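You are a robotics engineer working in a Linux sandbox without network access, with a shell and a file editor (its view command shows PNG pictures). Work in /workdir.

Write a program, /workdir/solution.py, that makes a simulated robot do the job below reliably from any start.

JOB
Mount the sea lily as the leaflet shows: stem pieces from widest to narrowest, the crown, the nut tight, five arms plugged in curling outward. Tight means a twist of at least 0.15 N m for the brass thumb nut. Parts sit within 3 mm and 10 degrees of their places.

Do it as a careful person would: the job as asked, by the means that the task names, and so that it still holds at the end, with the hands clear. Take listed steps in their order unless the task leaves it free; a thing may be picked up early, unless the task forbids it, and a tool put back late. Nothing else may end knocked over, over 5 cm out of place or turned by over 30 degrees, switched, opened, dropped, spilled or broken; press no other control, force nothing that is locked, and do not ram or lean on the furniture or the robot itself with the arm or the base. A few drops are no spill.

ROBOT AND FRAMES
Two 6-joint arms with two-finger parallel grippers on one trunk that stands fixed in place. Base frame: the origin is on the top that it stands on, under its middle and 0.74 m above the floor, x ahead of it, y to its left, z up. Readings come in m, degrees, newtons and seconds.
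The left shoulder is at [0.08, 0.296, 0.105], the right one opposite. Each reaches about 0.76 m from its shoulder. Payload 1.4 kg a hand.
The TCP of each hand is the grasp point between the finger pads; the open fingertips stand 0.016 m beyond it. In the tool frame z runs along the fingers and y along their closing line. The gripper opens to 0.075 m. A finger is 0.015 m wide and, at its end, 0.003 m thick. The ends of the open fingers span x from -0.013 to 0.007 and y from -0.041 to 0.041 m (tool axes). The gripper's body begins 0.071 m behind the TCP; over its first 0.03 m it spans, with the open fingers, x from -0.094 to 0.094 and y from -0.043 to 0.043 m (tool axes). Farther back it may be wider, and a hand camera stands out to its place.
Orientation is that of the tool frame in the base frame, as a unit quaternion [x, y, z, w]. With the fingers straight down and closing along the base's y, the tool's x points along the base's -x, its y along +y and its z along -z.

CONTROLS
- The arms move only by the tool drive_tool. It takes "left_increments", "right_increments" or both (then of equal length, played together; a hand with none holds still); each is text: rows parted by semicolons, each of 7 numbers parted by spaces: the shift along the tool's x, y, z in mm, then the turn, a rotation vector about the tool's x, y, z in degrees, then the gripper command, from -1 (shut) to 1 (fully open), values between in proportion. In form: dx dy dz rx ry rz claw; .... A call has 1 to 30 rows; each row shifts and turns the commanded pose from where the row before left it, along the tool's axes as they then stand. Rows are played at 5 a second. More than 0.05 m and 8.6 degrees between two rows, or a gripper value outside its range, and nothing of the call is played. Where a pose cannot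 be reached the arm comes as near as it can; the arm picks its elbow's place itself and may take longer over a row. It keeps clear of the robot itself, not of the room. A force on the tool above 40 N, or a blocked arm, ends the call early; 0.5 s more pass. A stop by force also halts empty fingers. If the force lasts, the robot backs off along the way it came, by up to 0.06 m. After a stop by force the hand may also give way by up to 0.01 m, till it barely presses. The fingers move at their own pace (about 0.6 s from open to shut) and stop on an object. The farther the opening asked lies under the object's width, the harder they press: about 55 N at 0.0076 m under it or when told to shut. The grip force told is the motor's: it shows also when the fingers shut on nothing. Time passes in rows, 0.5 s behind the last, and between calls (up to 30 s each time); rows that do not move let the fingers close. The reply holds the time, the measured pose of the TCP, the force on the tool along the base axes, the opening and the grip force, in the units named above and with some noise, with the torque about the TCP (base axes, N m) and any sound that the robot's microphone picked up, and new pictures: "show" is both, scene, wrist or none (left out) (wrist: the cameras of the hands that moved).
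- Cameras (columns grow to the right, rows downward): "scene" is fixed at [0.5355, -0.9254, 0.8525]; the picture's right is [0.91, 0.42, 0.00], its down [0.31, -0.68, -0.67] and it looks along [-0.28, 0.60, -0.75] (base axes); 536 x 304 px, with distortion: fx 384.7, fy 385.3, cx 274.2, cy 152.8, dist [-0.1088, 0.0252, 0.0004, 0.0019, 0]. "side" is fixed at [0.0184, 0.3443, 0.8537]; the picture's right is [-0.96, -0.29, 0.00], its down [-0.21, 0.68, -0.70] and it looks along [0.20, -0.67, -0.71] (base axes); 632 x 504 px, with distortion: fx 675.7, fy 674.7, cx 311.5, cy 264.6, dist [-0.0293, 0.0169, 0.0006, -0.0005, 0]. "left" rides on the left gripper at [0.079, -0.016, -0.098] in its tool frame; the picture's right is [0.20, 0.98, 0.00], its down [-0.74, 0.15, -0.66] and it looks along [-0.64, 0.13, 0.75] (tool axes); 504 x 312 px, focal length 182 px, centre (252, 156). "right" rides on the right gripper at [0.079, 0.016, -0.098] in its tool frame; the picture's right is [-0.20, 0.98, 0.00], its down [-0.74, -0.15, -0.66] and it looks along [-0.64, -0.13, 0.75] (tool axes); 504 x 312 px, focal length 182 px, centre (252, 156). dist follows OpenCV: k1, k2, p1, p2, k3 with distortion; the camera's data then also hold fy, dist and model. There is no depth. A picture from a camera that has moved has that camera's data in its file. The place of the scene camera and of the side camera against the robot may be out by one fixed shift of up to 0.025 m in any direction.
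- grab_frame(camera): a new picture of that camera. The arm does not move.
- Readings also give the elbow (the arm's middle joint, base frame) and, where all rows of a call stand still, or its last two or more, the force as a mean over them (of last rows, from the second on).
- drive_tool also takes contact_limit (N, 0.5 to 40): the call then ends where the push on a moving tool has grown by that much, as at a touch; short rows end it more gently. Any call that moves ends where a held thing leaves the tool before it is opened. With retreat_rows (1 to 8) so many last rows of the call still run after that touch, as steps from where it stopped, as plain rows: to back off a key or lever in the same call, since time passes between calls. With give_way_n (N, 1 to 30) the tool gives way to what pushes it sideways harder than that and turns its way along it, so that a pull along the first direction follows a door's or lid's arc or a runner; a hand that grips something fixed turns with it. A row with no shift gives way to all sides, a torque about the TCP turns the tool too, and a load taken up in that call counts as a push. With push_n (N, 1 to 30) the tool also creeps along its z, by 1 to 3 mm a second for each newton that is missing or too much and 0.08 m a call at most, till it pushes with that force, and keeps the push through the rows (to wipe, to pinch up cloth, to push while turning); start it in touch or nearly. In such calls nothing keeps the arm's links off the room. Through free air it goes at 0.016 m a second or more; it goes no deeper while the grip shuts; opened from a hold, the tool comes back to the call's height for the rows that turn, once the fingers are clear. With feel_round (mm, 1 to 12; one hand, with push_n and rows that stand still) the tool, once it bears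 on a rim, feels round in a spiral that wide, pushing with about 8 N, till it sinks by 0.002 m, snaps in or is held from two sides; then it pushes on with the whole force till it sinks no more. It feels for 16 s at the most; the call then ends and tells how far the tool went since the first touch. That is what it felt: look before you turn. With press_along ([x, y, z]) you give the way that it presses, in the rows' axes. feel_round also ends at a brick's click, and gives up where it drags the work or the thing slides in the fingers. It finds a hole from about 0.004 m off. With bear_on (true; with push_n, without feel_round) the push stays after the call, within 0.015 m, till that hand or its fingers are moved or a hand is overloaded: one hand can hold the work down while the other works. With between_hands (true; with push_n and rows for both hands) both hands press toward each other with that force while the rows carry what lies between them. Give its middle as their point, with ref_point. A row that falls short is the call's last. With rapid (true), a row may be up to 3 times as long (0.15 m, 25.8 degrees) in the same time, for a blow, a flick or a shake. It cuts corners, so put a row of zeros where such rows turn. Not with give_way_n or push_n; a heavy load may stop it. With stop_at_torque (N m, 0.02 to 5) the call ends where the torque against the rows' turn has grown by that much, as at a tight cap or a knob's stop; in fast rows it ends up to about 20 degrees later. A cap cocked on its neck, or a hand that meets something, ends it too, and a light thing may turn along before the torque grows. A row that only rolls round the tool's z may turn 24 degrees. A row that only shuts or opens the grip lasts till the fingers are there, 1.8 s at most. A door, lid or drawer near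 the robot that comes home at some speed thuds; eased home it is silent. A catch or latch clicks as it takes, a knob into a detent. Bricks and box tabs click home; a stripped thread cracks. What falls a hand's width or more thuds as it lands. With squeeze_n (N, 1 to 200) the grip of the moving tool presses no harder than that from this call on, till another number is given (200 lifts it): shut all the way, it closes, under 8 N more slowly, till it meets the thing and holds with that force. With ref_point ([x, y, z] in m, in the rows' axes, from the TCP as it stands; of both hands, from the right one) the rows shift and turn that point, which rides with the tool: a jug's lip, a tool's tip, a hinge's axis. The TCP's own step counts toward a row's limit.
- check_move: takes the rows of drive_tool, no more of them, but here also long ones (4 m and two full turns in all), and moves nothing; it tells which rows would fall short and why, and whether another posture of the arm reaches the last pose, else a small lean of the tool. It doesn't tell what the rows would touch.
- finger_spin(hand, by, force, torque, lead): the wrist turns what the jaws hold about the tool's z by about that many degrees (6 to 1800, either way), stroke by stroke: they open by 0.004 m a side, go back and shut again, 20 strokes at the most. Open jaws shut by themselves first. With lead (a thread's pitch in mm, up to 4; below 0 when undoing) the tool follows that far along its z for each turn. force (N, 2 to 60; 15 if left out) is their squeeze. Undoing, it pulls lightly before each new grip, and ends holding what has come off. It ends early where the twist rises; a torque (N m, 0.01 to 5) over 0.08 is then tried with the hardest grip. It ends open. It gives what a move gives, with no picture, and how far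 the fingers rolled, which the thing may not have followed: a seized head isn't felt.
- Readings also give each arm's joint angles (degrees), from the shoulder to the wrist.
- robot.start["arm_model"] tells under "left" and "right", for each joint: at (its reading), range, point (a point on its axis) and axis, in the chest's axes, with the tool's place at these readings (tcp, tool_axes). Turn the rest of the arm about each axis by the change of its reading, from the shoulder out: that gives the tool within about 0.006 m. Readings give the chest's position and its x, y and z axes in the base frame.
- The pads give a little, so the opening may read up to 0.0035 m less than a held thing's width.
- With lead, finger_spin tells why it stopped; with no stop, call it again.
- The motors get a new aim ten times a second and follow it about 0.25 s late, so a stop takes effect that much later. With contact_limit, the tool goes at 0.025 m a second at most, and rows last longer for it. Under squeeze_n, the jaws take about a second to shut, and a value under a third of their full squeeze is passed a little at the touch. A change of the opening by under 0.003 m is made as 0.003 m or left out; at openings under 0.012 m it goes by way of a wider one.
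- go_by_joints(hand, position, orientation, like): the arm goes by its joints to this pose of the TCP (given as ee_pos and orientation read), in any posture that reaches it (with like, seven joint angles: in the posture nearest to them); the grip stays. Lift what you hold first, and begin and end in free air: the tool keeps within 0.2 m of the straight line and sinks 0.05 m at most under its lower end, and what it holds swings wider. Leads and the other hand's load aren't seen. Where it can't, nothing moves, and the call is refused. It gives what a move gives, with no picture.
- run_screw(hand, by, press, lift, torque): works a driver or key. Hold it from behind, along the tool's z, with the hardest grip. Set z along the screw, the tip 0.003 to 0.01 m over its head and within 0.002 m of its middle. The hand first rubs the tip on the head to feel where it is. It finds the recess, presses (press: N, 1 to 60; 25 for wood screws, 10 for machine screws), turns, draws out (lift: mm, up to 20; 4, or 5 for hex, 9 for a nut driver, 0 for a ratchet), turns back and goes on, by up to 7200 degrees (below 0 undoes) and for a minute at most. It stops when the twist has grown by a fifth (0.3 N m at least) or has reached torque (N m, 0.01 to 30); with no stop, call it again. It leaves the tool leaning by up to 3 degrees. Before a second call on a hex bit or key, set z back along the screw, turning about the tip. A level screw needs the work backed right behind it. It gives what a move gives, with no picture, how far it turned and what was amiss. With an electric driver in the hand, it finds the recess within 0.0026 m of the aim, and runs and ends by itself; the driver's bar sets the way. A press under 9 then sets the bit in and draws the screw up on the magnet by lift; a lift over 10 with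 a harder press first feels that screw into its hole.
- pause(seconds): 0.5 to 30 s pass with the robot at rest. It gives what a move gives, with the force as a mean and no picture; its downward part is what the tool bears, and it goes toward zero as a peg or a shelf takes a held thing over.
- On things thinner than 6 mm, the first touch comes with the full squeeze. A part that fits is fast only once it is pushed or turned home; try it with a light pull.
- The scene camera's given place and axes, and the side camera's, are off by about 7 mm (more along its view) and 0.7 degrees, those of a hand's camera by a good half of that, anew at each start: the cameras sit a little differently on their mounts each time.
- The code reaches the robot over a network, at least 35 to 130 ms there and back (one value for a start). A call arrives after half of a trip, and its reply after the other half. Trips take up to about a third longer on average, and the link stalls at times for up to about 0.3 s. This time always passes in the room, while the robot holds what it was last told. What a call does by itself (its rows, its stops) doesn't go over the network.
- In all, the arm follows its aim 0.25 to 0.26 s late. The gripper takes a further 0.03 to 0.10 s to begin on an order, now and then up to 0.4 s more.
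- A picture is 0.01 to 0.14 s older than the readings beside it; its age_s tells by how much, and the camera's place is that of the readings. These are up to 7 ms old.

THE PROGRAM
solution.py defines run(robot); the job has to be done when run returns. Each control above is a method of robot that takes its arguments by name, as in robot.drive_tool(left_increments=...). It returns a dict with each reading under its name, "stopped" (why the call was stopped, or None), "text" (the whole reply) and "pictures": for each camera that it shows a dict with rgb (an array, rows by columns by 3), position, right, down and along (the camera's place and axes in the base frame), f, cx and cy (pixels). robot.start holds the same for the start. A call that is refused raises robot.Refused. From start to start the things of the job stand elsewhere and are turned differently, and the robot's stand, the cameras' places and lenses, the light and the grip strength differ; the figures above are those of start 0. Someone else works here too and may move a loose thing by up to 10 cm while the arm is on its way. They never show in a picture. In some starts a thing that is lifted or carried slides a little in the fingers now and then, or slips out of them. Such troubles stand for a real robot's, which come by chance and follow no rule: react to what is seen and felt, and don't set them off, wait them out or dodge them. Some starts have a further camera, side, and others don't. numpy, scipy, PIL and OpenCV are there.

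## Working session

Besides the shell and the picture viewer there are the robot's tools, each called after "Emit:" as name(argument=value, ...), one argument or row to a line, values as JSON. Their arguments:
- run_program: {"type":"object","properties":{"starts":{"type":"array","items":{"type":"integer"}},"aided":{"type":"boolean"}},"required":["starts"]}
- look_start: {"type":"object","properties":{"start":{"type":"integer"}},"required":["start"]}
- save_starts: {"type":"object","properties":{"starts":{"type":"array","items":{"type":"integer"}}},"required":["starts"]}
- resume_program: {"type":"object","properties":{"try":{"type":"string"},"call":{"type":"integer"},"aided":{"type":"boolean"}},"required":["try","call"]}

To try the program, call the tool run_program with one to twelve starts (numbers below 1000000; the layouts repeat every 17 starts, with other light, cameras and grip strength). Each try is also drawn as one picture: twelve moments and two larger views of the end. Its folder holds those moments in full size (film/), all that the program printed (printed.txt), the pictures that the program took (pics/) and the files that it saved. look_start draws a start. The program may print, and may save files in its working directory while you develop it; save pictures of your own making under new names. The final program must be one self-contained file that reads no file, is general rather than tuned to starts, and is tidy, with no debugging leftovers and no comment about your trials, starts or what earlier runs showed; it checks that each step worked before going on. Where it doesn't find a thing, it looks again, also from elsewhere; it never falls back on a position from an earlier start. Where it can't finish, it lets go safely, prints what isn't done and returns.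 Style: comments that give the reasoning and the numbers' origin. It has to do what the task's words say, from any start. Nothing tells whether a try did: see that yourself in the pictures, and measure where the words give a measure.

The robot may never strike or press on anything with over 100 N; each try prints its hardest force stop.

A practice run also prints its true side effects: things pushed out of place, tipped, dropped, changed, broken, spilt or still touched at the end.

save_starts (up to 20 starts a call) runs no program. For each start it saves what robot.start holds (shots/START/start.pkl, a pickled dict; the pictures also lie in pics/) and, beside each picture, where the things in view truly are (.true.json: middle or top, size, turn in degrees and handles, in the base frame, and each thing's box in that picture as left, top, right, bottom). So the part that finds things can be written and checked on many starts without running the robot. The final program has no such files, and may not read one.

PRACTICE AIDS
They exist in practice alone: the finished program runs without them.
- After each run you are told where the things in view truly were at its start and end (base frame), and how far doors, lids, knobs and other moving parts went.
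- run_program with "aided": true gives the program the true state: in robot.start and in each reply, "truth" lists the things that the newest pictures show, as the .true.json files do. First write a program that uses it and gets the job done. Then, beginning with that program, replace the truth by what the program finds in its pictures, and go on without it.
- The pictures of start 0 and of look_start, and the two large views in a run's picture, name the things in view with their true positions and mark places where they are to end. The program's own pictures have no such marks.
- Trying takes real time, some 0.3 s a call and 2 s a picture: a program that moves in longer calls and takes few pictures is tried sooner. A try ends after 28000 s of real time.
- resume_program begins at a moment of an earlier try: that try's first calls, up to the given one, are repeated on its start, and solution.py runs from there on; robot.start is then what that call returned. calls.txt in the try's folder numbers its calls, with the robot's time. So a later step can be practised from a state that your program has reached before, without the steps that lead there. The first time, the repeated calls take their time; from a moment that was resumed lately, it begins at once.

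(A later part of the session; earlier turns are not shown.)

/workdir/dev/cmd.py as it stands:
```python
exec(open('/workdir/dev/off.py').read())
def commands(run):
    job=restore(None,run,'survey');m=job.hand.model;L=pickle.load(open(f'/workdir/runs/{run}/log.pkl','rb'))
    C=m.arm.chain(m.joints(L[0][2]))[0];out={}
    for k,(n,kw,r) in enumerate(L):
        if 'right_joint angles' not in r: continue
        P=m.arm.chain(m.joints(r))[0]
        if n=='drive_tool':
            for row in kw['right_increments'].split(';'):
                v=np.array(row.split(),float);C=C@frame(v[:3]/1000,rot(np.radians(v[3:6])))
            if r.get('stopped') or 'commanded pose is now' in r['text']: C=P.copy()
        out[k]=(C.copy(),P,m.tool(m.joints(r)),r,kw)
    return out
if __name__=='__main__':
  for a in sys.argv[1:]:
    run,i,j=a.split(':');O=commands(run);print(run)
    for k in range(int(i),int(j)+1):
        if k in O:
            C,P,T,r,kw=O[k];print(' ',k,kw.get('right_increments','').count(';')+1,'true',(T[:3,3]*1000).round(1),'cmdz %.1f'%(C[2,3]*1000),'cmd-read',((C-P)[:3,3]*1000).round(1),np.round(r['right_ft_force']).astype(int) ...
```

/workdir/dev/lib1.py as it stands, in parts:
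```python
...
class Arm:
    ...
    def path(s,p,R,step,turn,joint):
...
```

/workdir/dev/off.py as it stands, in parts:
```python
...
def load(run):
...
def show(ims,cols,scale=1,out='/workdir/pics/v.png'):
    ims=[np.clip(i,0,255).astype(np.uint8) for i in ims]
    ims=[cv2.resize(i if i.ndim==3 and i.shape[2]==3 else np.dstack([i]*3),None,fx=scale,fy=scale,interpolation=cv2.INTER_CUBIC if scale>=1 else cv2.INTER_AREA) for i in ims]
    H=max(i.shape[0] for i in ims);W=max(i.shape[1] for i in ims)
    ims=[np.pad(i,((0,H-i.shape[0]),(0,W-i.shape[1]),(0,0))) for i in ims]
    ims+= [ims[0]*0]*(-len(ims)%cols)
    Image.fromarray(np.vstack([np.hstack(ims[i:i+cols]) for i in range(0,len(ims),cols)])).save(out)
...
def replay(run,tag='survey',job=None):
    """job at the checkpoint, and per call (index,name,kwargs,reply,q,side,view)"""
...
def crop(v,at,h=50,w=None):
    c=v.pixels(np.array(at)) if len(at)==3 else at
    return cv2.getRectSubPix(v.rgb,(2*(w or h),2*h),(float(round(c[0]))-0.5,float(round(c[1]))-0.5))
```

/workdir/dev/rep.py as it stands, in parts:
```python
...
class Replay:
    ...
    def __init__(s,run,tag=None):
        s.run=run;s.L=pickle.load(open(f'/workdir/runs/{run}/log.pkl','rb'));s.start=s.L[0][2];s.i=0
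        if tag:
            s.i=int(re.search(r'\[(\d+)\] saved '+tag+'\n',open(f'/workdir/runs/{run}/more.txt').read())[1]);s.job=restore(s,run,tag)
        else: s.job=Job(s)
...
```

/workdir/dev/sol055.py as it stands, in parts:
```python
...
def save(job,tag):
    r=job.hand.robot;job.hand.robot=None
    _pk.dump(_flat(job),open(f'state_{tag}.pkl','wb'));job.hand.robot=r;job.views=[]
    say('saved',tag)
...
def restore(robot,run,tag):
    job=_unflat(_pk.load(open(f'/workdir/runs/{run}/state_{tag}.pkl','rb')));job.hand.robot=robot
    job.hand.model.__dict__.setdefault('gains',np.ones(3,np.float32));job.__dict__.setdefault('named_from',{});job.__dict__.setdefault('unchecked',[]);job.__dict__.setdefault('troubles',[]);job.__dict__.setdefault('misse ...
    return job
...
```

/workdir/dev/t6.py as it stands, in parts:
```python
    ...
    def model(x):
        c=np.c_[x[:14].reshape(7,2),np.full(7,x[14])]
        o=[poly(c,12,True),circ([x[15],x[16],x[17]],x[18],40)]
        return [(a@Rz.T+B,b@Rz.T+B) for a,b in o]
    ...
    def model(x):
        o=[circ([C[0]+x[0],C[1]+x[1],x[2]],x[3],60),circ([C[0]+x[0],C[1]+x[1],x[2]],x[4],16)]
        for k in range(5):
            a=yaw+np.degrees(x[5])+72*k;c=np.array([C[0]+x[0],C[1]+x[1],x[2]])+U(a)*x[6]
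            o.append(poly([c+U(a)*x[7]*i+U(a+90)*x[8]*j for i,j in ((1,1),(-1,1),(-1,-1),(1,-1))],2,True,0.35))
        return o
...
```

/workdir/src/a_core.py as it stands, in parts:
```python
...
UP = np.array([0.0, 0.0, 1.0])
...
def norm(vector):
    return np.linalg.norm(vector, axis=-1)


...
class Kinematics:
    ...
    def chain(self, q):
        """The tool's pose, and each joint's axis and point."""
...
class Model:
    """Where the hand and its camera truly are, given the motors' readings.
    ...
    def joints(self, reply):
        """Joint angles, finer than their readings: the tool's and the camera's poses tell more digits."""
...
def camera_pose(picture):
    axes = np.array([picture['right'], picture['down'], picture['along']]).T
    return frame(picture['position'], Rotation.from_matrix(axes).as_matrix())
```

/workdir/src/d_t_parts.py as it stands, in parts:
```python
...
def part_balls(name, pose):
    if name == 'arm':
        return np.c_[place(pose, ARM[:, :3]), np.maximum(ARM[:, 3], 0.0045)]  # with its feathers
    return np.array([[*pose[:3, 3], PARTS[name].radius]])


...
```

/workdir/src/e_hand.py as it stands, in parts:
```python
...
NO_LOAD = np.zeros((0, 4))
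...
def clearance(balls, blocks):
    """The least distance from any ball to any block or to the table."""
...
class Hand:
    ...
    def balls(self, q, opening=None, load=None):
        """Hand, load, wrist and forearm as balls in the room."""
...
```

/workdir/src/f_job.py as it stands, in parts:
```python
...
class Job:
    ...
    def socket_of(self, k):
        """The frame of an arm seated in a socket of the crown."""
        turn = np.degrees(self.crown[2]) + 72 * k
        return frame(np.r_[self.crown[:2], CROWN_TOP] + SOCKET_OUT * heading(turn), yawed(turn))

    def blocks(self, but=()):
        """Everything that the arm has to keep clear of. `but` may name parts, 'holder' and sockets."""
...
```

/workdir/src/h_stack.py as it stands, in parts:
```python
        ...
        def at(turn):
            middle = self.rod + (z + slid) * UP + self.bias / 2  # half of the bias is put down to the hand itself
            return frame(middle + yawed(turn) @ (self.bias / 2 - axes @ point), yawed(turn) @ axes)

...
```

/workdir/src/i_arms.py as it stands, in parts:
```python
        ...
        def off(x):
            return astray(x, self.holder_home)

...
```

```bash
cd /workdir; ls runs/055_start46; grep -E "align|nut tight|turned|crown |drag|holder|leant|DONE|base " runs/055_start46/more.txt | cut -c1-220 | tail -62; cat dev/off.py; cat dev/seq.py
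```

```text
calls.txt
film
film.png
img_10_right.png
img_111_right.png
img_115_right.png
img_11_right.png
img_128_right.png
img_12_right.png
img_133_right.png
img_136_right.png
img_13_right.png
img_14_right.png
img_152_right.png
img_15_right.png
img_176_right.png
img_180_right.png
img_192_right.png
img_195_right.png
img_19_right.png
img_1_right.png
img_200_right.png
img_203_right.png
img_220_right.png
img_223_right.png
img_227_right.png
img_230_right.png
img_243_right.png
img_245_right.png
img_24_right.png
img_250_right.png
img_253_right.png
img_266_right.png
img_267_right.png
img_268_right.png
img_275_right.png
img_277_right.png
img_27_right.png
img_281_right.png
img_284_right.png
img_2_right.png
img_3_right.png
img_418_right.png
img_419_right.png
img_420_right.png
img_421_right.png
img_427_right.png
img_429_right.png
img_431_right.png
img_43_right.png
img_451_right.png
img_452_right.png
img_453_right.png
img_459_right.png
img_45_right.png
img_461_right.png
img_464_right.png
img_485_right.png
img_486_right.png
img_488_right.png
img_494_right.png
img_496_right.png
img_499_right.png
img_4_right.png
img_50_right.png
img_520_right.png
img_521_right.png
img_523_right.png
img_529_right.png
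img_531_right.png
img_534_right.png
img_53_right.png
img_553_right.png
img_554_right.png
img_568_right.png
img_569_right.png
img_575_right.png
img_577_right.png
img_580_right.png
img_5_right.png
img_601_right.png
img_611_right.png
img_612_right.png
img_613_right.png
img_626_right.png
img_6_right.png
img_73_right.png
img_7_right.png
img_8_right.png
img_9_right.png
log.pkl
more.txt
pics
printed.txt
solution.py
state_arm1.pkl
state_arm2.pkl
state_arm3.pkl
state_arm4.pkl
state_arm5.pkl
state_survey.pkl
state_tight.pkl
[244] plan crown [ 406.18 -518.26   15.  ] 0.0 14.0 None
[250] grip crown 0.0568 57.4 [ 2.41 -0.11  6.23]
[268] align 1.0 16.526065847048955
[275] align 1.0 0.996541128187431
[415] nut tight 20 0.295
[418] base [ 0.32  0.51 -0.4 ] []
[419] crown [0, 1, 2, 3, 4] [-0.24 -0.26] 28.41645307554168 None 0.8125 []
[420] holder [ 553.7  -471.99 -999.31]
[421] near holder [-0.16  0.2   4.09]
[440] over crown 0.0056 24.940520488515347 slid 0.234893963413918
[448] turned -72 -67.7554015622214 [-0.25, -0.06, 0.72]
[451] base [ -0.66   2.68 -58.43] []
[452] crown [1, 2, 3, 4] [-0.03  0.13] -30.5935082739676 -0.5837565268463899 0.921875 []
[453] near holder [-0.6   0.1  11.06]
[473] over crown 0.0056 35.99077879885749 slid 0.30991429247209656
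[482] turned -84 -80.02095204258998 [0.02, -0.08, 0.82]
[485] base [ -2.88  -0.03 -71.62] []
[486] crown [2, 3, 4] [-0.06 -0.33] -102.64479456785666 -0.4412845869339493 1.0 []
[488] near holder [-0.09 -0.49 -1.29]
[508] over crown 0.0056 36.13367856335623 slid 0.020090401556788207
[517] turned -84 -80.03191799741862 [-0.05, -0.15, 0.81]
[520] base [  2.87  -1.43 -72.24] []
[521] crown [4] [0.18 0.49] -174.4118812434745 0.465025386106228 1.0 []
[523] near holder [-0.21 -1.17 -0.91]
[543] over crown 0.0056 36.17908783684854 slid 0.42281954405412603
[550] turned -84 -80.66218655779073 [0.1, -0.2, 0.79]
[553] base [  1.73   1.46 -71.69] []
[554] crown [4] [ 0.01 -0.02] -246.99082115878304 -0.8983939168122165 1.0 []
[554] drag [ 0.55 -0.47 -0.99] [ 0.51 -0.49 -0.99] 0.02 50.0
[565] dragged 0.0056
[568] holder [  513.41  -490.71 -1037.32]
[569] near holder [-0.98 -0.87 -1.46]
[589] over crown 0.0056 37.64309153957106 slid 0.5873397256212498
[597] turned -84 -79.88418014443823 [-0.09, -0.07, 0.79]
[601] base [ -2.6    1.68 288.23] []
[608] turned -21.860532150295732 -16.78313640549709 [-0.29, 0.01, 0.7]
[611] base [ 6.12  7.28 -9.53] []
[613] holder [  513.34  -491.95 -1042.19]
[613] drag [ 0.51 -0.49 -1.04] [ 0.53 -0.46 -0.99] 0.075 20.0
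[623] dragged 0.0591
[626] holder [ 533.89 -461.06 -973.55]
import os,glob,pickle,time,sys
os.environ['OMP_NUM_THREADS']='1';os.environ['OPENBLAS_NUM_THREADS']='1'
open('/tmp/all_src.py','w').write(''.join(open(f).read() for f in sorted(glob.glob('/workdir/src/[a-y]_*.py'))));exec(compile(open('/tmp/all_src.py').read(),'/tmp/all_src.py','exec'))
def say(*a): print(*a)
from PIL import Image
np.set_printoptions(precision=2,suppress=True,linewidth=190)
SET=[0,1,2,4,5,6,7,9,10,12,14,16]
def load(run):
    L=pickle.load(open(f'/workdir/runs/{run}/log.pkl','rb'))
    st=L[0]['reply'];model=Model(st);V=[];q=model.joints(st);side=np.zeros(6)
    for l in L[1:]:
        r=l['reply']
        if 'right_joint angles' not in r: continue
        q2=model.joints(r);side=np.clip(side+(q2-q)/np.radians(0.11),-1,1);q=q2
        if 'right' in r.get('pictures',{}):
            v=View(model,r,side);v.tag=l['tag'];v.truth=r.get('truth');V.append(v)
    return model,V,st
def dump(name,*o):
    pickle.dump(o,open(f'/workdir/dev/{name}.pkl','wb'))
def get(name): return pickle.load(open(f'/workdir/dev/{name}.pkl','rb'))
def show(ims,cols,scale=1,out='/workdir/pics/v.png'):
    ims=[np.clip(i,0,255).astype(np.uint8) for i in ims]
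    ims=[cv2.resize(i if i.ndim==3 and i.shape[2]==3 else np.dstack([i]*3),None,fx=scale,fy=scale,interpolation=cv2.INTER_CUBIC if scale>=1 else cv2.INTER_AREA) for i in ims]
    H=max(i.shape[0] for i in ims);W=max(i.shape[1] for i in ims)
    ims=[np.pad(i,((0,H-i.shape[0]),(0,W-i.shape[1]),(0,0))) for i in ims]
    ims+= [ims[0]*0]*(-len(ims)%cols)
    Image.fromarray(np.vstack([np.hstack(ims[i:i+cols]) for i in range(0,len(ims),cols)])).save(out)
def truths(V):
    T={}
    for v in V[::-1]:
        for t in v.truth or []: T[t['name']]=t
    return T
def gauge(V):
    """rigid map truth frame -> my frame, from the discs"""
    T=truths(V);A=[];B=[]
    for g in group_discs([d for v in V[:15] for d in find_discs(v)],0.012):
        if len(g)<2: continue
        t=min(T.values(),key=lambda t:norm(np.array(t['centre'][:2])-g[0].top[:2]))
        A.append(t['centre'][:2]);B.append(np.mean([d.top[:2] for d in g[:3]],0))
    A=np.array(A);B=np.array(B);a=A-A.mean(0);b=B-B.mean(0)
    ang=np.degrees(np.arctan2((a[:,0]*b[:,1]-a[:,1]*b[:,0]).sum(),(a*b).sum()));R=yawed(ang)
    return frame(np.r_[B.mean(0),0]-R@np.r_[A.mean(0),0],R),ang
_h=open('/workdir/dev/harness.py').read();exec(_h[_h.index('def _flat'):_h.index('def truth(')].replace('_pk','pickle'))
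def replay(run,tag='survey',job=None):
    """job at the checkpoint, and per call (index,name,kwargs,reply,q,side,view)"""
    job=job or restore(None,run,tag);m=job.hand.model
    L=pickle.load(open(f'/workdir/runs/{run}/log.pkl','rb'));q=None;side=np.zeros(6);out=[]
    for i,(n,k,r) in enumerate(L):
        if 'right_joint angles' not in r: out.append(None);continue
        for c,p in r.get('pictures',{}).items():
            if 'rgb' not in p: p['rgb']=cv2.imread(f'/workdir/runs/{run}/img_{i}_{c}.png')[...,::-1].copy()
        q2=m.joints(r)
        if q is not None: side=np.clip(side+(q2-q)/np.radians(0.12),-1,1)
        q=q2
        out.append(dict(i=i,n=n,k=k,r=r,q=q,side=side,pose=m.tool(q,side),v=View(m,r,side) if 'right' in r.get('pictures',{}) else None))
    return job,out
def crop(v,at,h=50,w=None):
    c=v.pixels(np.array(at)) if len(at)==3 else at
    return cv2.getRectSubPix(v.rgb,(2*(w or h),2*h),(float(round(c[0]))-0.5,float(round(c[1]))-0.5))
exec(open('/workdir/dev/off.py').read())
for a in sys.argv[1:]:
    run,i,j=a.split(':');job=restore(None,run,'survey');m=job.hand.model;L=pickle.load(open(f'/workdir/runs/{run}/log.pkl','rb'));print(run)
    for k in range(int(i),int(j)+1):
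        n,kw,r=L[k]
        if 'right_joint angles' not in r: continue
        q=m.joints(r);p=m.tool(q);print(' ',k,kw.get('right_increments','').count(';')+1,np.degrees(q).round().astype(int),(p[:3,3]*1000).round().astype(int),'tw %.0f lean %.0f'%(job.twist_of(p),lean_of(p)),r['right_width'],np.round(r['right_ft_force']).astype(int))
```

View /workdir/runs/055_start46/film.png

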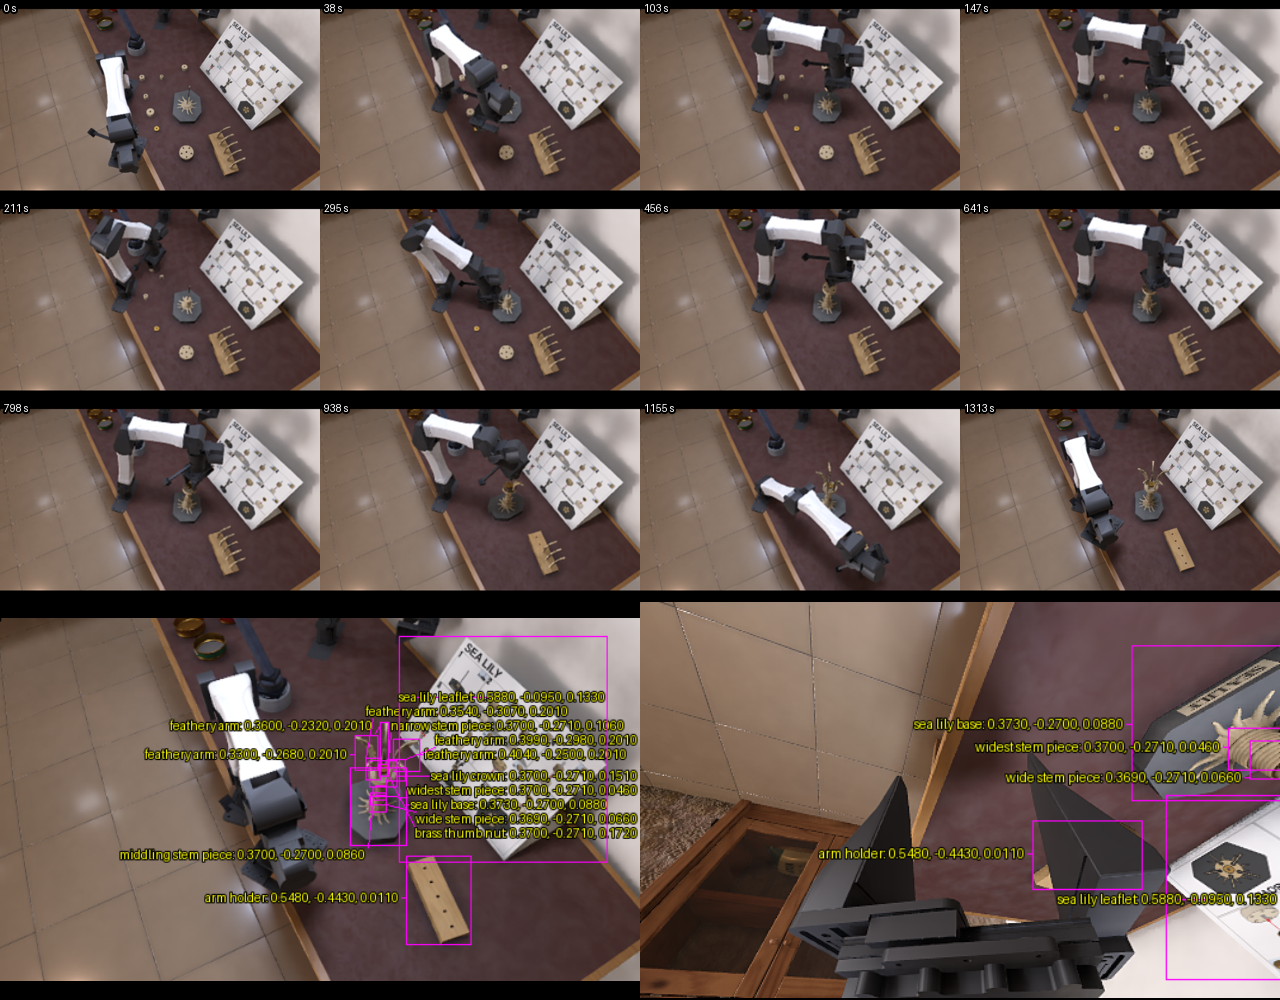

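```bash
cd /workdir && sed -n 1,40p src/e_hand.py; grep -n "def part_balls" -A22 src/*.py | cut -d- -f3- | head -40; grep -n "def clear" -A14 src/f_job.py; grep -n "def blocks" -A26 src/f_job.py;  grep -E "stroke|more" runs/055_start46/more.txt | tail -22; python3 dev/seq.py 055_start46:612:627; cat > /tmp/a.py <<'E'
exec(open('/workdir/dev/off.py').read())
job=restore(None,'055_start46','arm5')
job,out=replay('055_start46',job=job)
print(job.base,job.crown)
job.base=job.base+np.array([0.00612,0.00728,np.radians(-9.53)]);job.crown=np.r_[job.base[:2],job.crown[2]+np.radians(-9.53)]
for o in out[612:]:
    if o is None: continue
    B=job.hand.balls(o['q'],0.075,NO_LOAD);bl=job.blocks(but=['holder'])
    c=np.array([clearance(b[None],bl) for b in B[-14:]])
    print(o['i'],(c*1000).round())
o=out[623];B=job.hand.balls(o['q'],0.075,NO_LOAD);print(B[-14:]*1000)
for k in range(5): print(k,part_balls('arm',job.socket_of(k))[-3:]*1000)
print(o['r']['text'])
E
python3 /tmp/a.py
```

```text
# ---------------------------------------------------------------- moving

WIDE = 0.075  # the gripper's full opening
NO_LOAD = np.zeros((0, 4))
LINK_RADII = [0.036] * 9 + [0.04] + [0.047] * 3 + [0.036]  # from the wrist to the elbow, and a motor


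def block(middle, top, radius=0.0, half=(0, 0), yaw=0.0, foot=-1.0):
    """An upright obstacle: a box with half sides `half`, grown by `radius`."""
    return np.array([[middle[0], middle[1], yaw, *half, radius, foot, top]])


@lru_cache(None)
def hand_balls(opening):
    """The gripper as balls (x, y, z, radius) in the tool frame."""
    balls = [(0.079, 0.015, -0.098, 0.024), (0.04, 0.01, -0.115, 0.018)]  # the camera and its stalk
    for z in (0.012, 0.006, 0, -0.008, -0.018, -0.03, -0.046, -0.066):
        # Each finger is a wedge that thickens and widens toward a slide as long as the gripper's body.
        radius = np.interp(-z, [-0.013, 0.008, 0.017, 0.052], [0.0016, 0.0033, 0.005, 0.0155])
        front, back = 0.006 - radius, (0.85 * z - 0.019 if z > -0.05 else -0.096) + radius
        for x in np.linspace(front, min(front, back), 2 + int(abs(front - back) / (1.6 * radius))):
            balls += [(x, side * (opening / 2 + radius), z, radius) for side in (1, -1)]
    balls += [(x, y, -0.086, 0.018) for x in np.linspace(-0.08, -0.006, 5) for y in np.linspace(-0.03, 0.03, 4)]
    return np.array(balls)


def clearance(balls, blocks):
    """The least distance from any ball to any block or to the table."""
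    dx, dy = balls[:, None, 0] - blocks[:, 0], balls[:, None, 1] - blocks[:, 1]
    cos, sin = np.cos(blocks[:, 2]), np.sin(blocks[:, 2])
    level = np.hypot(np.maximum(np.abs(dx * cos + dy * sin) - blocks[:, 3], 0),
                     np.maximum(np.abs(dy * cos - dx * sin) - blocks[:, 4], 0)) - blocks[:, 5]
    upright = np.maximum(balls[:, None, 2] - blocks[:, 7], blocks[:, 6] - balls[:, None, 2])
    apart = np.hypot(np.maximum(level, 0), np.maximum(upright, 0)) + np.minimum(np.maximum(level, upright), 0)
    return (np.minimum(apart.min(1), balls[:, 2]) - balls[:, 3]).min()


class Hand:
    """The right hand, driven in true coordinates."""
src/d_t_parts.py:33:def part_balls(name, pose):
    if name == 'arm':
        return np.c_[place(pose, ARM[:, :3]), np.maximum(ARM[:, 3], 0.0045)]  # with its feathers
    return np.array([[*pose[:3, 3], PARTS[name].radius]])


def part_blocks(name, pose):
    if name == 'arm':
        return np.vstack([block(b, b[2] + b[3], b[3], foot=b[2] - b[3]) for b in part_balls(name, pose)])
    _, radius, height = PARTS[name]
    top = pose[2, 3] + height / 2 * abs(pose[2, 2]) + radius * norm(pose[:2, 2])
    return block(pose[:3, 3], top, radius if stands(pose) else np.hypot(radius, height / 2))


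def lowest(name, pose):
    if name == 'arm':
        return (place(pose, ARM[:, :3])[:, 2] - ARM[:, 3]).min()
    return pose[2, 3] + min(z * pose[2, 2] - radius * norm(pose[:2, 2]) for z, radius in rings(name))


def arches(pose):
    """Whether a loose arm stands on its peg and its tip. Pads that pinch its curved stalk twist it into that pose."""
    return pose[2, :3] @ ARCH[2] > 0.95
126:    def clear(self, poses, opening, blocks, margin=0.004, room=3):
127-        """Whether the empty hand can take these poses, that far from the blocks and off the table."""
128-        for pose in poses:
129-            q = self.hand.joints_for(pose, room=room)
130-            if q is None:
131-                return False
132-            balls = self.hand.balls(q, opening, NO_LOAD)
133-            if clearance(balls + margin * np.r_[UP, 0], blocks + margin * RAISED) < margin:
134-                return False
135-        return True
136-
137-    # ---- looking
138-
139-    def look_at(self, point, distances, twists=(0, 20, -20, 40, -40), slopes=(42, 35, 50, 28, 58),
140-                liked=lambda eye: True):
93:    def blocks(self, but=()):
94-        """Everything that the arm has to keep clear of. `but` may name parts, 'holder' and sockets."""
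95-        blocks = [self.easel, block([0, 0], 1.0, 0.045)]
96-        if 'foot' not in but:
97-            blocks.append(block(self.foot, 0.16, 0.045))
98-        blocks += [part_blocks(name, pose) for name, pose in self.loose.items() if name not in but]
99-        if self.base is not None:
100-            if 'slab' not in but:
101-                corners = place(flat_pose(self.base), SLAB.corners)
102-                for corner, side in zip(corners, np.roll(corners, -1, 0) - corners):
103-                    middle = corner + side / 2 + 0.025 * heading(bearing(side) + 90)
104-                    half = (norm(side) / 2, 0.025)
105-                    blocks.append(block(middle, SLAB_TOP + 0.001, 0.001, half, np.radians(bearing(side))))
106-            z = HOLDFAST_TOP
107-            blocks += [block(self.rod, z, 0.03), block(self.rod, ROD_TOP, 0.003)]
108-            for part in map(PARTS.get, self.mounted):
109-                blocks.append(block(self.rod, z + part.height, part.radius, foot=z))
110-                z += part.height
111-        if self.holder is not None and 'holder' not in but:
112-            blocks.append(block(self.holder, 0.021, 0, (0.09, 0.03), self.holder[2]))
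113-            blocks += [part_blocks('arm', self.stand_of(hole)) for hole in self.waiting]
114-        blocks += [part_blocks('arm', self.socket_of(k)) for k in self.plugged if k not in but]
115-        return np.vstack(blocks)
116-
117-    def floor_at(self, points):
118-        """The height of the table, the slab or the holder under each point."""
119-        floor = np.zeros(np.shape(points)[:-1])
[302] stroke 1 110 0.0224 0.1
[307] stroke 2 109 0.0228 0.12
[313] stroke 3 110 0.0224 0.0
[319] stroke 4 109 0.0224 0.07
[325] stroke 5 109 0.0228 0.0
[331] stroke 6 110 0.0221 0.02
[337] stroke 7 110 0.0224 0.14
[343] stroke 8 109 0.0228 0.08
[349] stroke 9 110 0.0221 0.1
[355] stroke 10 109 0.0224 0.06
[361] stroke 11 109 0.0228 0.1
[366] stroke 12 109 0.0221 0.0
[372] stroke 13 110 0.0224 0.14
[378] stroke 14 109 0.0224 0.0
[384] stroke 15 109 0.0221 0.09
[390] stroke 16 109 0.0228 0.01
[396] stroke 17 109 0.0224 0.04
[402] stroke 18 109 0.0224 0.12
[408] stroke 19 108 0.0228 0.17
[413] stroke 20 42 0.0221 -0.15
[414]   more 8.9 11.1 0.33
[415]   more 4.9 7.6 0.37
055_start46
  612 15 [ 0 -4 80 73 83  1] [ 357 -299  256] tw 3 lean 31 0.0198 [1 0 2]
  613 27 [-33  32  53  75  67 -44] [ 437 -528  164] tw 48 lean 26 0.0749 [-1  1 -1]
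  614 18 [-23  53  45  65  97  38] [ 523 -510   43] tw -35 lean 19 0.0749 [-12   4  -4]
  615 4 [-23  56  46  61  98  39] [ 529 -517   20] tw -35 lean 20 0.0749 [ 2 -1  1]
  616 6 [-24  56  45  61  98  38] [ 528 -520   17] tw -35 lean 20 0.0749 [ 5 -1  2]
  617 6 [-23  56  45  62  98  38] [ 528 -518   18] tw -35 lean 20 0.0749 [-3  1 -1]
  618 6 [-23  56  46  61  98  39] [ 528 -516   17] tw -35 lean 20 0.0749 [ 5 -2  2]
  619 6 [-23  56  44  62  98  38] [ 530 -519   22] tw -35 lean 20 0.0749 [-6  2 -1]
  620 3 [-24  56  44  62  98  38] [ 530 -520   21] tw -35 lean 20 0.0597 [-8  2  0]
  621 9 [-19  59  40  64  98  39] [ 549 -488   22] tw -36 lean 21 0.0597 [12 -5  2]
  622 6 [-19  59  37  66  98  39] [ 552 -487   34] tw -36 lean 21 0.0591 [-15   3   1]
  623 6 [-19  59  37  66  98  39] [ 552 -487   34] tw -36 lean 21 0.0591 [-7  1  4]
  624 3 [-19  59  37  66  98  39] [ 552 -487   30] tw -36 lean 21 0.0749 [-8  3  1]
  625 2 [-19  59  37  68  98  40] [ 543 -480   32] tw -37 lean 19 0.0749 [ 0 -1  0]
  626 28 [-29  36  48  78  66 -44] [ 462 -500  160] tw 48 lean 26 0.0749 [-3  4 -2]
  627 12 [-52   9  90  81  86 -34] [ 198 -534  146] tw 45 lean 0 0.0749 [ 2 -4  2]
[ 0.35 -0.29  5.15] [ 0.35 -0.29 -5.56]
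612 [103. 130. 157. 157. 177. 200. 200. 188. 183. 182. 186. 180. 161. 172.]
613 [174. 193. 214. 214. 207. 205. 205. 176. 151. 129. 113. 115. 127. 234.]
614 [139. 164. 189. 189. 175. 155. 155. 124.  99.  70.  37.  28.  39. 197.]
615 [117. 142. 167. 167. 182. 158. 158. 126. 100.  73.  39.  27.  36. 175.]
616 [113. 138. 163. 163. 185. 161. 161. 130. 104.  75.  42.  29.  37. 171.]
617 [115. 140. 165. 165. 184. 160. 160. 128. 102.  75.  41.  28.  36. 172.]
618 [113. 138. 163. 163. 183. 159. 159. 127. 102.  74.  40.  28.  36. 171.]
619 [119. 144. 169. 169. 184. 160. 160. 129. 103.  75.  41.  28.  36. 177.]
620 [118. 143. 168. 168. 184. 161. 161. 129. 103.  75.  41.  28.  36. 176.]
621 [118. 143. 168. 168. 170. 145. 145. 111.  82.  58.  25.   9.  18. 176.]
622 [131. 156. 181. 181. 168. 144. 144. 109.  80.  57.  23.   7.  18. 190.]
623 [130. 156. 181. 181. 168. 144. 144. 110.  81.  57.  24.   8.  18. 189.]
624 [126. 151. 176. 176. 169. 145. 145. 111.  81.  58.  25.   8.  17. 185.]
625 [128. 153. 178. 178. 166. 143. 143. 109.  79.  55.  23.   6.  16. 185.]
626 [153. 174. 195. 195. 191. 195. 195. 163. 136. 111.  92.  93. 105. 217.]
627 [190. 203. 218. 218. 219. 228. 228. 212. 203. 197. 185. 169. 159. 234.]
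[[ 548.7  -484.17  166.29   36.  ]
 [ 562.11 -484.33  191.5    36.  ]
 [ 575.52 -484.5   216.72   36.  ]
 [ 575.52 -484.5   216.72   36.  ]
 [ 547.15 -474.8   246.02   36.  ]
 [ 518.79 -465.1   275.33   36.  ]
 [ 518.79 -465.1   275.33   36.  ]
 [ 479.46 -451.27  269.8    36.  ]
 [ 440.14 -437.44  264.27   36.  ]
 [ 400.82 -423.61  258.74   40.  ]
 [ 361.49 -409.79  253.2    47.  ]
 [ 322.17 -395.96  247.67   47.  ]
 [ 282.85 -382.13  242.14   47.  ]
 [ 600.69 -493.38  225.18   36.  ]]
0 [[ 395.53 -261.42  236.      4.5 ]
 [ 405.32 -255.38  244.      4.5 ]
 [ 409.57 -252.75  247.      4.5 ]]
1 [[ 349.04 -242.34  236.      4.5 ]
 [ 346.32 -231.16  244.      4.5 ]
 [ 345.14 -226.31  247.      4.5 ]]
2 [[ 316.53 -280.66  236.      4.5 ]
 [ 305.06 -279.79  244.      4.5 ]
 [ 300.07 -279.42  247.      4.5 ]]
3 [[ 342.92 -323.42  236.      4.5 ]
 [ 338.56 -334.06  244.      4.5 ]
 [ 336.66 -338.69  247.      4.5 ]]
4 [[ 391.75 -311.53  236.      4.5 ]
 [ 400.52 -318.97  244.      4.5 ]
 [ 404.33 -322.21  247.      4.5 ]]
time: 1300.9
left_ee_pos: [0.2999, 0.2429, 0.1272]
left_orientation: [-0.001, 1.0, -0.002, -0.005]
left_ft_force: [-0.9, 0.0, 0.5]
left_wrist_torque: [0.0, -0.01, 0.01]
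left_width: 0.0749
left_grasp_force: 0.1
left_joint angles: [11.2, 4.2, 0.0, 99.8, 76.5, 89.7, 11.3]
left_elbow: [0.0991, 0.2919, 0.3679]
right_ee_pos: [0.5714, -0.4751, 0.0374]
right_orientation: [0.491, 0.853, -0.042, 0.172]
right_ft_force: [-7.4, 0.9, 4.3]
right_wrist_torque: [0.03, -0.09, 0.06]
right_width: 0.0591
right_grasp_force: 56.8
right_joint angles: [-19.3, 58.7, 0.0, 36.9, 65.7, 98.2, 39.2]
right_elbow: [0.292, -0.3811, 0.2419]
right joints allow a turn about the tool's z of: [70.0, -160.0]
chest position: [0.0, 0.0001, 0.105]
chest axes: [[1.0, 0.0, 0.0001], [0.0, 1.0, -0.0001], [-0.0001, 0.0001, 1.0]]
```

```bash
cd /workdir && grep -l leant runs/0[345]*/printed.txt runs/0[345]*/more.txt 2>/dev/null | tr '\n' ' '; grep saved runs/055_start46/more.txt | tail -2; cat > /tmp/a.py <<'E'
exec(open('/workdir/dev/off.py').read())
import re
from multiprocessing import Pool
def one(d):
    run=os.path.basename(d)
    if not os.path.exists(d+'/state_arm5.pkl'): return None
    try: job=restore(None,run,'arm5')
    except Exception as e: return None
    T=open(d+'/more.txt').read();T=T[T.rindex('saved arm5')-8:] if 'saved arm5' in T else ''
    if not T: return None
    first=int(re.search(r'\[(\d+)\] saved',T).group(1))
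    for m in re.finditer(r'\[(\d+)\] base \[([^\]]*)\]',T):
        v=np.array(m.group(2).split(),float)/[1000,1000,57.3];job.base=job.base+v;job.crown=np.r_[job.base[:2],job.crown[2]+v[2]];first=int(m.group(1))
    L=pickle.load(open(d+'/log.pkl','rb'));A=np.vstack([part_balls('arm',job.socket_of(k)) for k in range(5)]);best=(9,)
    for i in range(first+1,len(L)):
        r=L[i][2]
        if 'right_joint angles' not in r: continue
        q=job.hand.model.joints(r);B=job.hand.balls(q,0.075,NO_LOAD)[-8:-1]
        e,w=B[-1,:3],B[0,:3];u=(w-e)/norm(w-e);s=np.cross(UP,u);s/=norm(s);n=np.cross(u,s)
        loc=(A[:,:3]-e)@np.array([u,s,n]).T;dd=norm(np.c_[loc[:,1:],np.maximum(0,-loc[:,0])]);k=dd.argmin()
        c=(norm(B[:,None,:3]-A[:,:3])-B[:,None,3]-A[:,3]).min()
        if dd[k]<best[0]: best=(dd[k],i,loc[k]*1000,c*1000,'leant' in r['text'])
    return run,best
R=[r for r in Pool(8).map(one,sorted(glob.glob('/workdir/runs/0[45]*'))) if r]
for run,b in sorted(R,key=lambda r:r[1][0])[:14]: print(run,'%.1f'%(b[0]*1000),*b[1:])
job=restore(None,'055_start46','arm5');k=job.hand.arm;p,ax,at=k.chain(np.radians([0,59,37,66,90,0]));print(at*1000,p[:3,3]*1000)
E
python3 /tmp/a.py; python3 -c "
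from PIL import Image;import glob
im=Image.open(sorted(glob.glob('/workdir/runs/055_start46/film/*.png'))[10]);print(im.size)
w,h=im.size;im.crop((int(w*.3),int(h*.25),int(w*.8),h)).resize((1100,940),Image.LANCZOS).save('/workdir/pics/v.png')"
```

```text
runs/041_start2/printed.txt runs/043_start46/printed.txt runs/055_start46/printed.txt runs/036_start27/more.txt [554] saved arm4
[601] saved arm5
050_start73 41.3 698 [190.22  40.99  -4.95] 5.3819851529000085 False
043_start46 43.6 673 [21.7  43.46 -4.01] -3.3491314168458852 False
055_start90 44.9 653 [179.11  44.    -8.81] 5.678289985026082 False
055_start93 47.2 594 [154.9   24.31 -40.41] 8.4984282846591 False
050_start56 47.4 638 [189.7   46.91  -6.52] 11.13008464770417 False
049_start64 48.5 582 [196.61  34.37 -34.29] 9.902964316419165 False
045_start46 49.0 567 [155.79  28.51 -39.87] 10.06342080100756 False
050_start69 49.6 551 [211.75  41.13 -27.67] 9.091229486534523 False
049_start54 49.6 1038 [150.45  30.11 -39.37] 10.707126409179558 False
050_start65 50.1 588 [158.66  41.75 -27.62] 10.446072065606142 False
043_start47 51.7 498 [193.79  39.04 -33.95] 13.786991886196772 False
053_start75 52.0 185 [195.87  39.83 -33.45] 13.434644432286191 False
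050_start71 53.2 650 [178.43  42.2  -32.36] 13.660680037597173 False
050_start54 54.0 596 [179.24  42.3  -33.53] 14.598641472728529 False
[[  60.   -299.9    64.1 ]
 [  80.04 -299.85  105.  ]
 [ 306.27 -299.86  241.02]
 [ 556.25 -299.93  275.13]
 [ 616.64 -299.93  216.96]
 [ 590.01 -299.96  171.16]] [ 588.65 -299.92   32.99]
(640, 400)
```

View /workdir/pics/v.png

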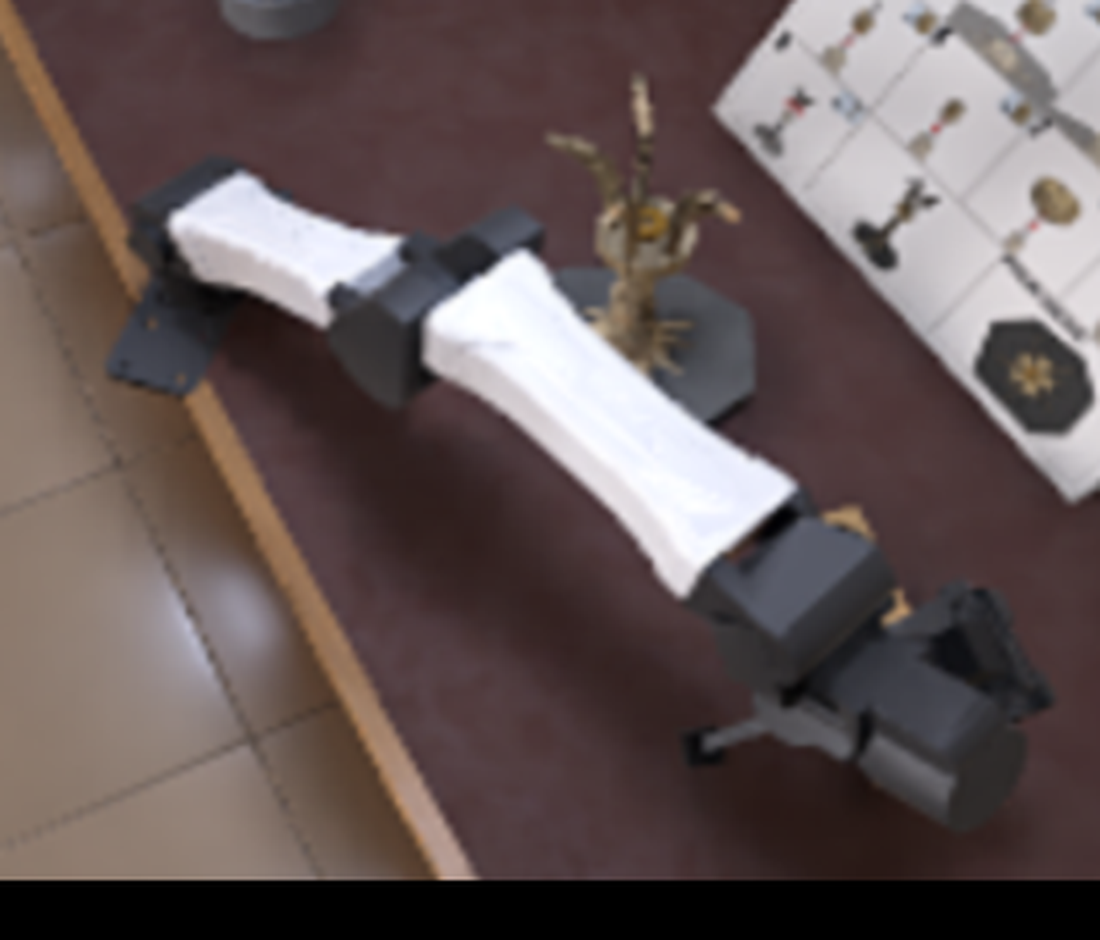

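```bash
cd /workdir && grep -h leant runs/041_start2/printed.txt runs/043_start46/printed.txt runs/036_start27/more.txt | cut -c1-150; cat > /tmp/a.py <<'E'
exec(open('/workdir/dev/off.py').read())
import re
from multiprocessing import Pool
def one(d):
    run=os.path.basename(d)
    if not os.path.exists(d+'/state_arm5.pkl'): return []
    try: job=restore(None,run,'arm5')
    except Exception as e: return []
    T=open(d+'/more.txt').read();T=T[T.rindex('saved arm5')-8:] if 'saved arm5' in T else ''
    if not T: return []
    first=int(re.search(r'\[(\d+)\] saved',T).group(1))
    for m in re.finditer(r'\[(\d+)\] base \[([^\]]*)\]',T):
        v=np.array(m.group(2).split(),float)/[1000,1000,57.3];job.base=job.base+v;job.crown=np.r_[job.base[:2],job.crown[2]+v[2]];first=int(m.group(1))
    L=pickle.load(open(d+'/log.pkl','rb'));A=np.vstack([part_balls('arm',job.socket_of(k)) for k in range(5)]);out=[]
    for i in range(first+1,len(L)):
        r=L[i][2]
        if 'right_joint angles' not in r: continue
        q=job.hand.model.joints(r);B=job.hand.balls(q,0.075,NO_LOAD)[-8:-1]
        e,w=B[-1,:3],B[0,:3];u=(w-e)/norm(w-e);s=np.cross(UP,u);s/=norm(s);n=np.cross(u,s)
        loc=(A[:,:3]-e)@np.array([u,s,n]).T;dd=norm(np.c_[loc[:,1:],np.maximum(0,-loc[:,0])]);k=dd.argmin()
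        out.append((run,i,loc[k]*1000,np.degrees(q[2]),'leant' in r['text']))
    return out
R=sum(Pool(8).map(one,sorted(glob.glob('/workdir/runs/0[345]*'))),[])
print('leant:')
for r in R:
    if r[4] or r[0] in('043_start46','055_start46') and norm(r[2][1:])<70: print(r[0],r[1],r[2].round(),'%.1f'%r[3],r[4])
print('others near the elbow:');seen=set()
for r in sorted(R,key=lambda r:norm(r[2][1:])):
    if r[2][0]<110 and r[0] not in seen and norm(r[2][1:])<85: seen.add(r[0]);print(r[0],r[1],r[2].round(),'%.1f'%r[3],r[4])
print('least elbow angles',sorted({(round(min(x[3] for x in R if x[0]==n)),n) for n in {r[0] for r in R}})[:8])
E
python3 /tmp/a.py; python3 dev/cmd.py 055_start46:619:625
```

```text
[181 1404]    >> drive_tool {} the right forearm leant on something, up to 5 N
[197 1459]    >> drive_tool {} the right forearm leant on something, up to 7 N
[198 1461]    >> drive_tool {} the right forearm leant on something, up to 8 N
[199 1463]    >> drive_tool {'show': 'wrist'} the right forearm leant on something, up to 7 N
[238 1556]    >> drive_tool {} the right forearm leant on something, up to 5 N
[338 1835]    >> drive_tool {} the right forearm leant on something, up to 4 N
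[339 1836]    >> drive_tool {} the right forearm leant on something, up to 6 N
[340 1838]    >> drive_tool {} the right forearm leant on something, up to 6 N
[341 1840]    >> drive_tool {} the right forearm leant on something, up to 5 N
[342 1842]    >> drive_tool {} the right forearm leant on something, up to 5 N
[354 1892]    >> drive_tool {} the right forearm leant on something, up to 6 N
[355 1894]    >> drive_tool {} the right forearm leant on something, up to 9 N
[356 1896]    >> drive_tool {'show': 'wrist'} the right forearm leant on something, up to 5 N
[392 1982]    >> drive_tool {} the right forearm leant on something, up to 5 N
[864 3105]    >> drive_tool {'show': 'wrist'} the right forearm leant on something, up to 5 N
[865 3107]    >> drive_tool {} the right forearm leant on something, up to 7 N
[870 3119]    >> drive_tool {} the right forearm leant on something, up to 4 N
[671 1418]    >> drive_tool {} the right forearm leant on something, up to 9 N
[672 1419]    >> drive_tool {} the right forearm leant on something, up to 5 N
[89]    >> drive_tool {'show': 'wrist'} the right forearm leant on something, up to 6 N
[90]    >> drive_tool {'show': 'wrist'} the right forearm leant on something, up to 7 N
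leant:
043_start46 664 [ 62.  47. -46.] 60.8 False
043_start46 665 [130.  52. -30.] 63.8 False
043_start46 666 [126.  52. -27.] 62.8 False
043_start46 667 [127.  52. -28.] 63.4 False
043_start46 668 [129.  52. -29.] 63.7 False
043_start46 669 [130.  52. -30.] 64.1 False
043_start46 670 [23. 46. -3.] 43.0 False
043_start46 671 [22. 45. -2.] 42.0 True
043_start46 672 [22. 45. -2.] 41.0 True
043_start46 673 [22. 43. -4.] 35.9 False
055_start46 621 [37. 60.  1.] 39.7 False
055_start46 622 [37. 59. -1.] 37.1 True
055_start46 623 [37. 59.  0.] 36.9 False
055_start46 624 [36. 59.  2.] 36.9 True
055_start46 625 [37. 57.  0.] 36.8 True
055_start46 626 [ 64. 107. -97.] 48.0 True
others near the elbow:
034_start14 542 [102.  41.   7.] 33.2 False
043_start46 673 [22. 43. -4.] 35.9 False
055_start46 625 [37. 57.  0.] 36.8 True
055_start94 696 [ 90.  36. -46.] 74.9 False
055_start77 621 [ 89.  37. -46.] 74.9 False
049_start60 756 [ 85.  37. -47.] 75.2 False
035_start26 676 [ 91.  41. -45.] 75.0 False
039_start35 509 [ 94.  44. -51.] 79.5 False
045_start52 493 [103.  42. -53.] 84.2 False
050_start73 701 [ 46.  47. -55.] 25.1 False
049_start59 495 [ 99.  48. -59.] 88.9 False
055_start59 589 [ 96.  48. -61.] 89.3 False
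035_start25 527 [107.  56. -57.] 89.2 False
050_start56 640 [ 47.  56. -62.] 32.4 False
035_start22 694 [ 55.  53. -66.] 34.5 False
least elbow angles [(25, '050_start73'), (27, '034_start14'), (32, '050_start56'), (33, '035_start22'), (33, '050_start65'), (33, '055_start90'), (36, '043_start46'), (37, '055_start46')]
055_start46
  619 6 true [ 530.4 -518.9   22.3] cmdz 22.5 cmd-read [-4.4  2.3 -3.5] [-6  2 -1]
  620 3 true [ 530.1 -519.7   21.3] cmdz 22.5 cmd-read [-4.1  3.1 -2.6] [-8  2  0]
  621 9 true [ 549.  -487.6   21.9] cmdz 21.1 cmd-read [-2.5  5.6 -4.3] [12 -5  2]
  622 6 true [ 552.3 -486.7   34.3] cmdz 18.9 cmd-read [ -4.5   6.5 -18.9] [-15   3   1]
  623 6 true [ 552.3 -486.8   33.8] cmdz 7.2 cmd-read [ -6.2   8.1 -30.2] [-7  1  4]
  624 3 true [ 551.5 -486.5   29.8] cmdz 7.2 cmd-read [ -5.4   7.9 -26.1] [-8  3  1]
  625 2 true [ 543.2 -480.3   31.9] cmdz 31.1 cmd-read [-1.   9.1 -4. ] [ 0 -1  0]
```

```bash
cd /workdir && cat > /tmp/a.py <<'E'
exec(open('/workdir/dev/off.py').read())
ims=[]
for s in sorted(glob.glob('/workdir/shots/*/start.pkl'))[:40]:
    st=pickle.load(open(s,'rb'))
    if 'side' not in st['pictures']: continue
    m=Model(st);q=m.joints(st);p,ax,at=m.arm.chain(q);e,w=at[2],at[3];u=(w-e)/norm(w-e);sd=np.cross(UP,u);sd/=norm(sd);n=np.cross(u,sd)
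    P=st['pictures']['side'];C=camera_pose(P)
    def px(x):
        l=(x-C[:3,3])@C[:3,:3];return l[:2]/l[2]*P['f']+[P['cx'],P['cy']]
    c=px(e+0.05*u);im=P['rgb']
    if not(70<c[0]<im.shape[1]-70 and 70<c[1]<im.shape[0]-70): continue
    k=2.5;im=cv2.resize(cv2.getRectSubPix(im,(200,200),tuple(map(float,c))),None,fx=k,fy=k,interpolation=cv2.INTER_CUBIC);im=(255*(im/255.)**0.6).astype(np.uint8)
    for lat,col in((0.04,(255,0,0)),(0.055,(0,255,0))):
        for sg in(1,-1):
            pts=np.array([(px(e+a*u+sg*lat*sd+b*n)-c+100)*k for a,b in((0,0),(0.04,0),(0.04,0.06),(0,0.06))]).astype(np.int32)
            cv2.polylines(im,[pts],True,col,1)
    ims.append(im)
print(len(ims));show(ims[:3],3)
E
python3 /tmp/a.py
```

```text
32
```

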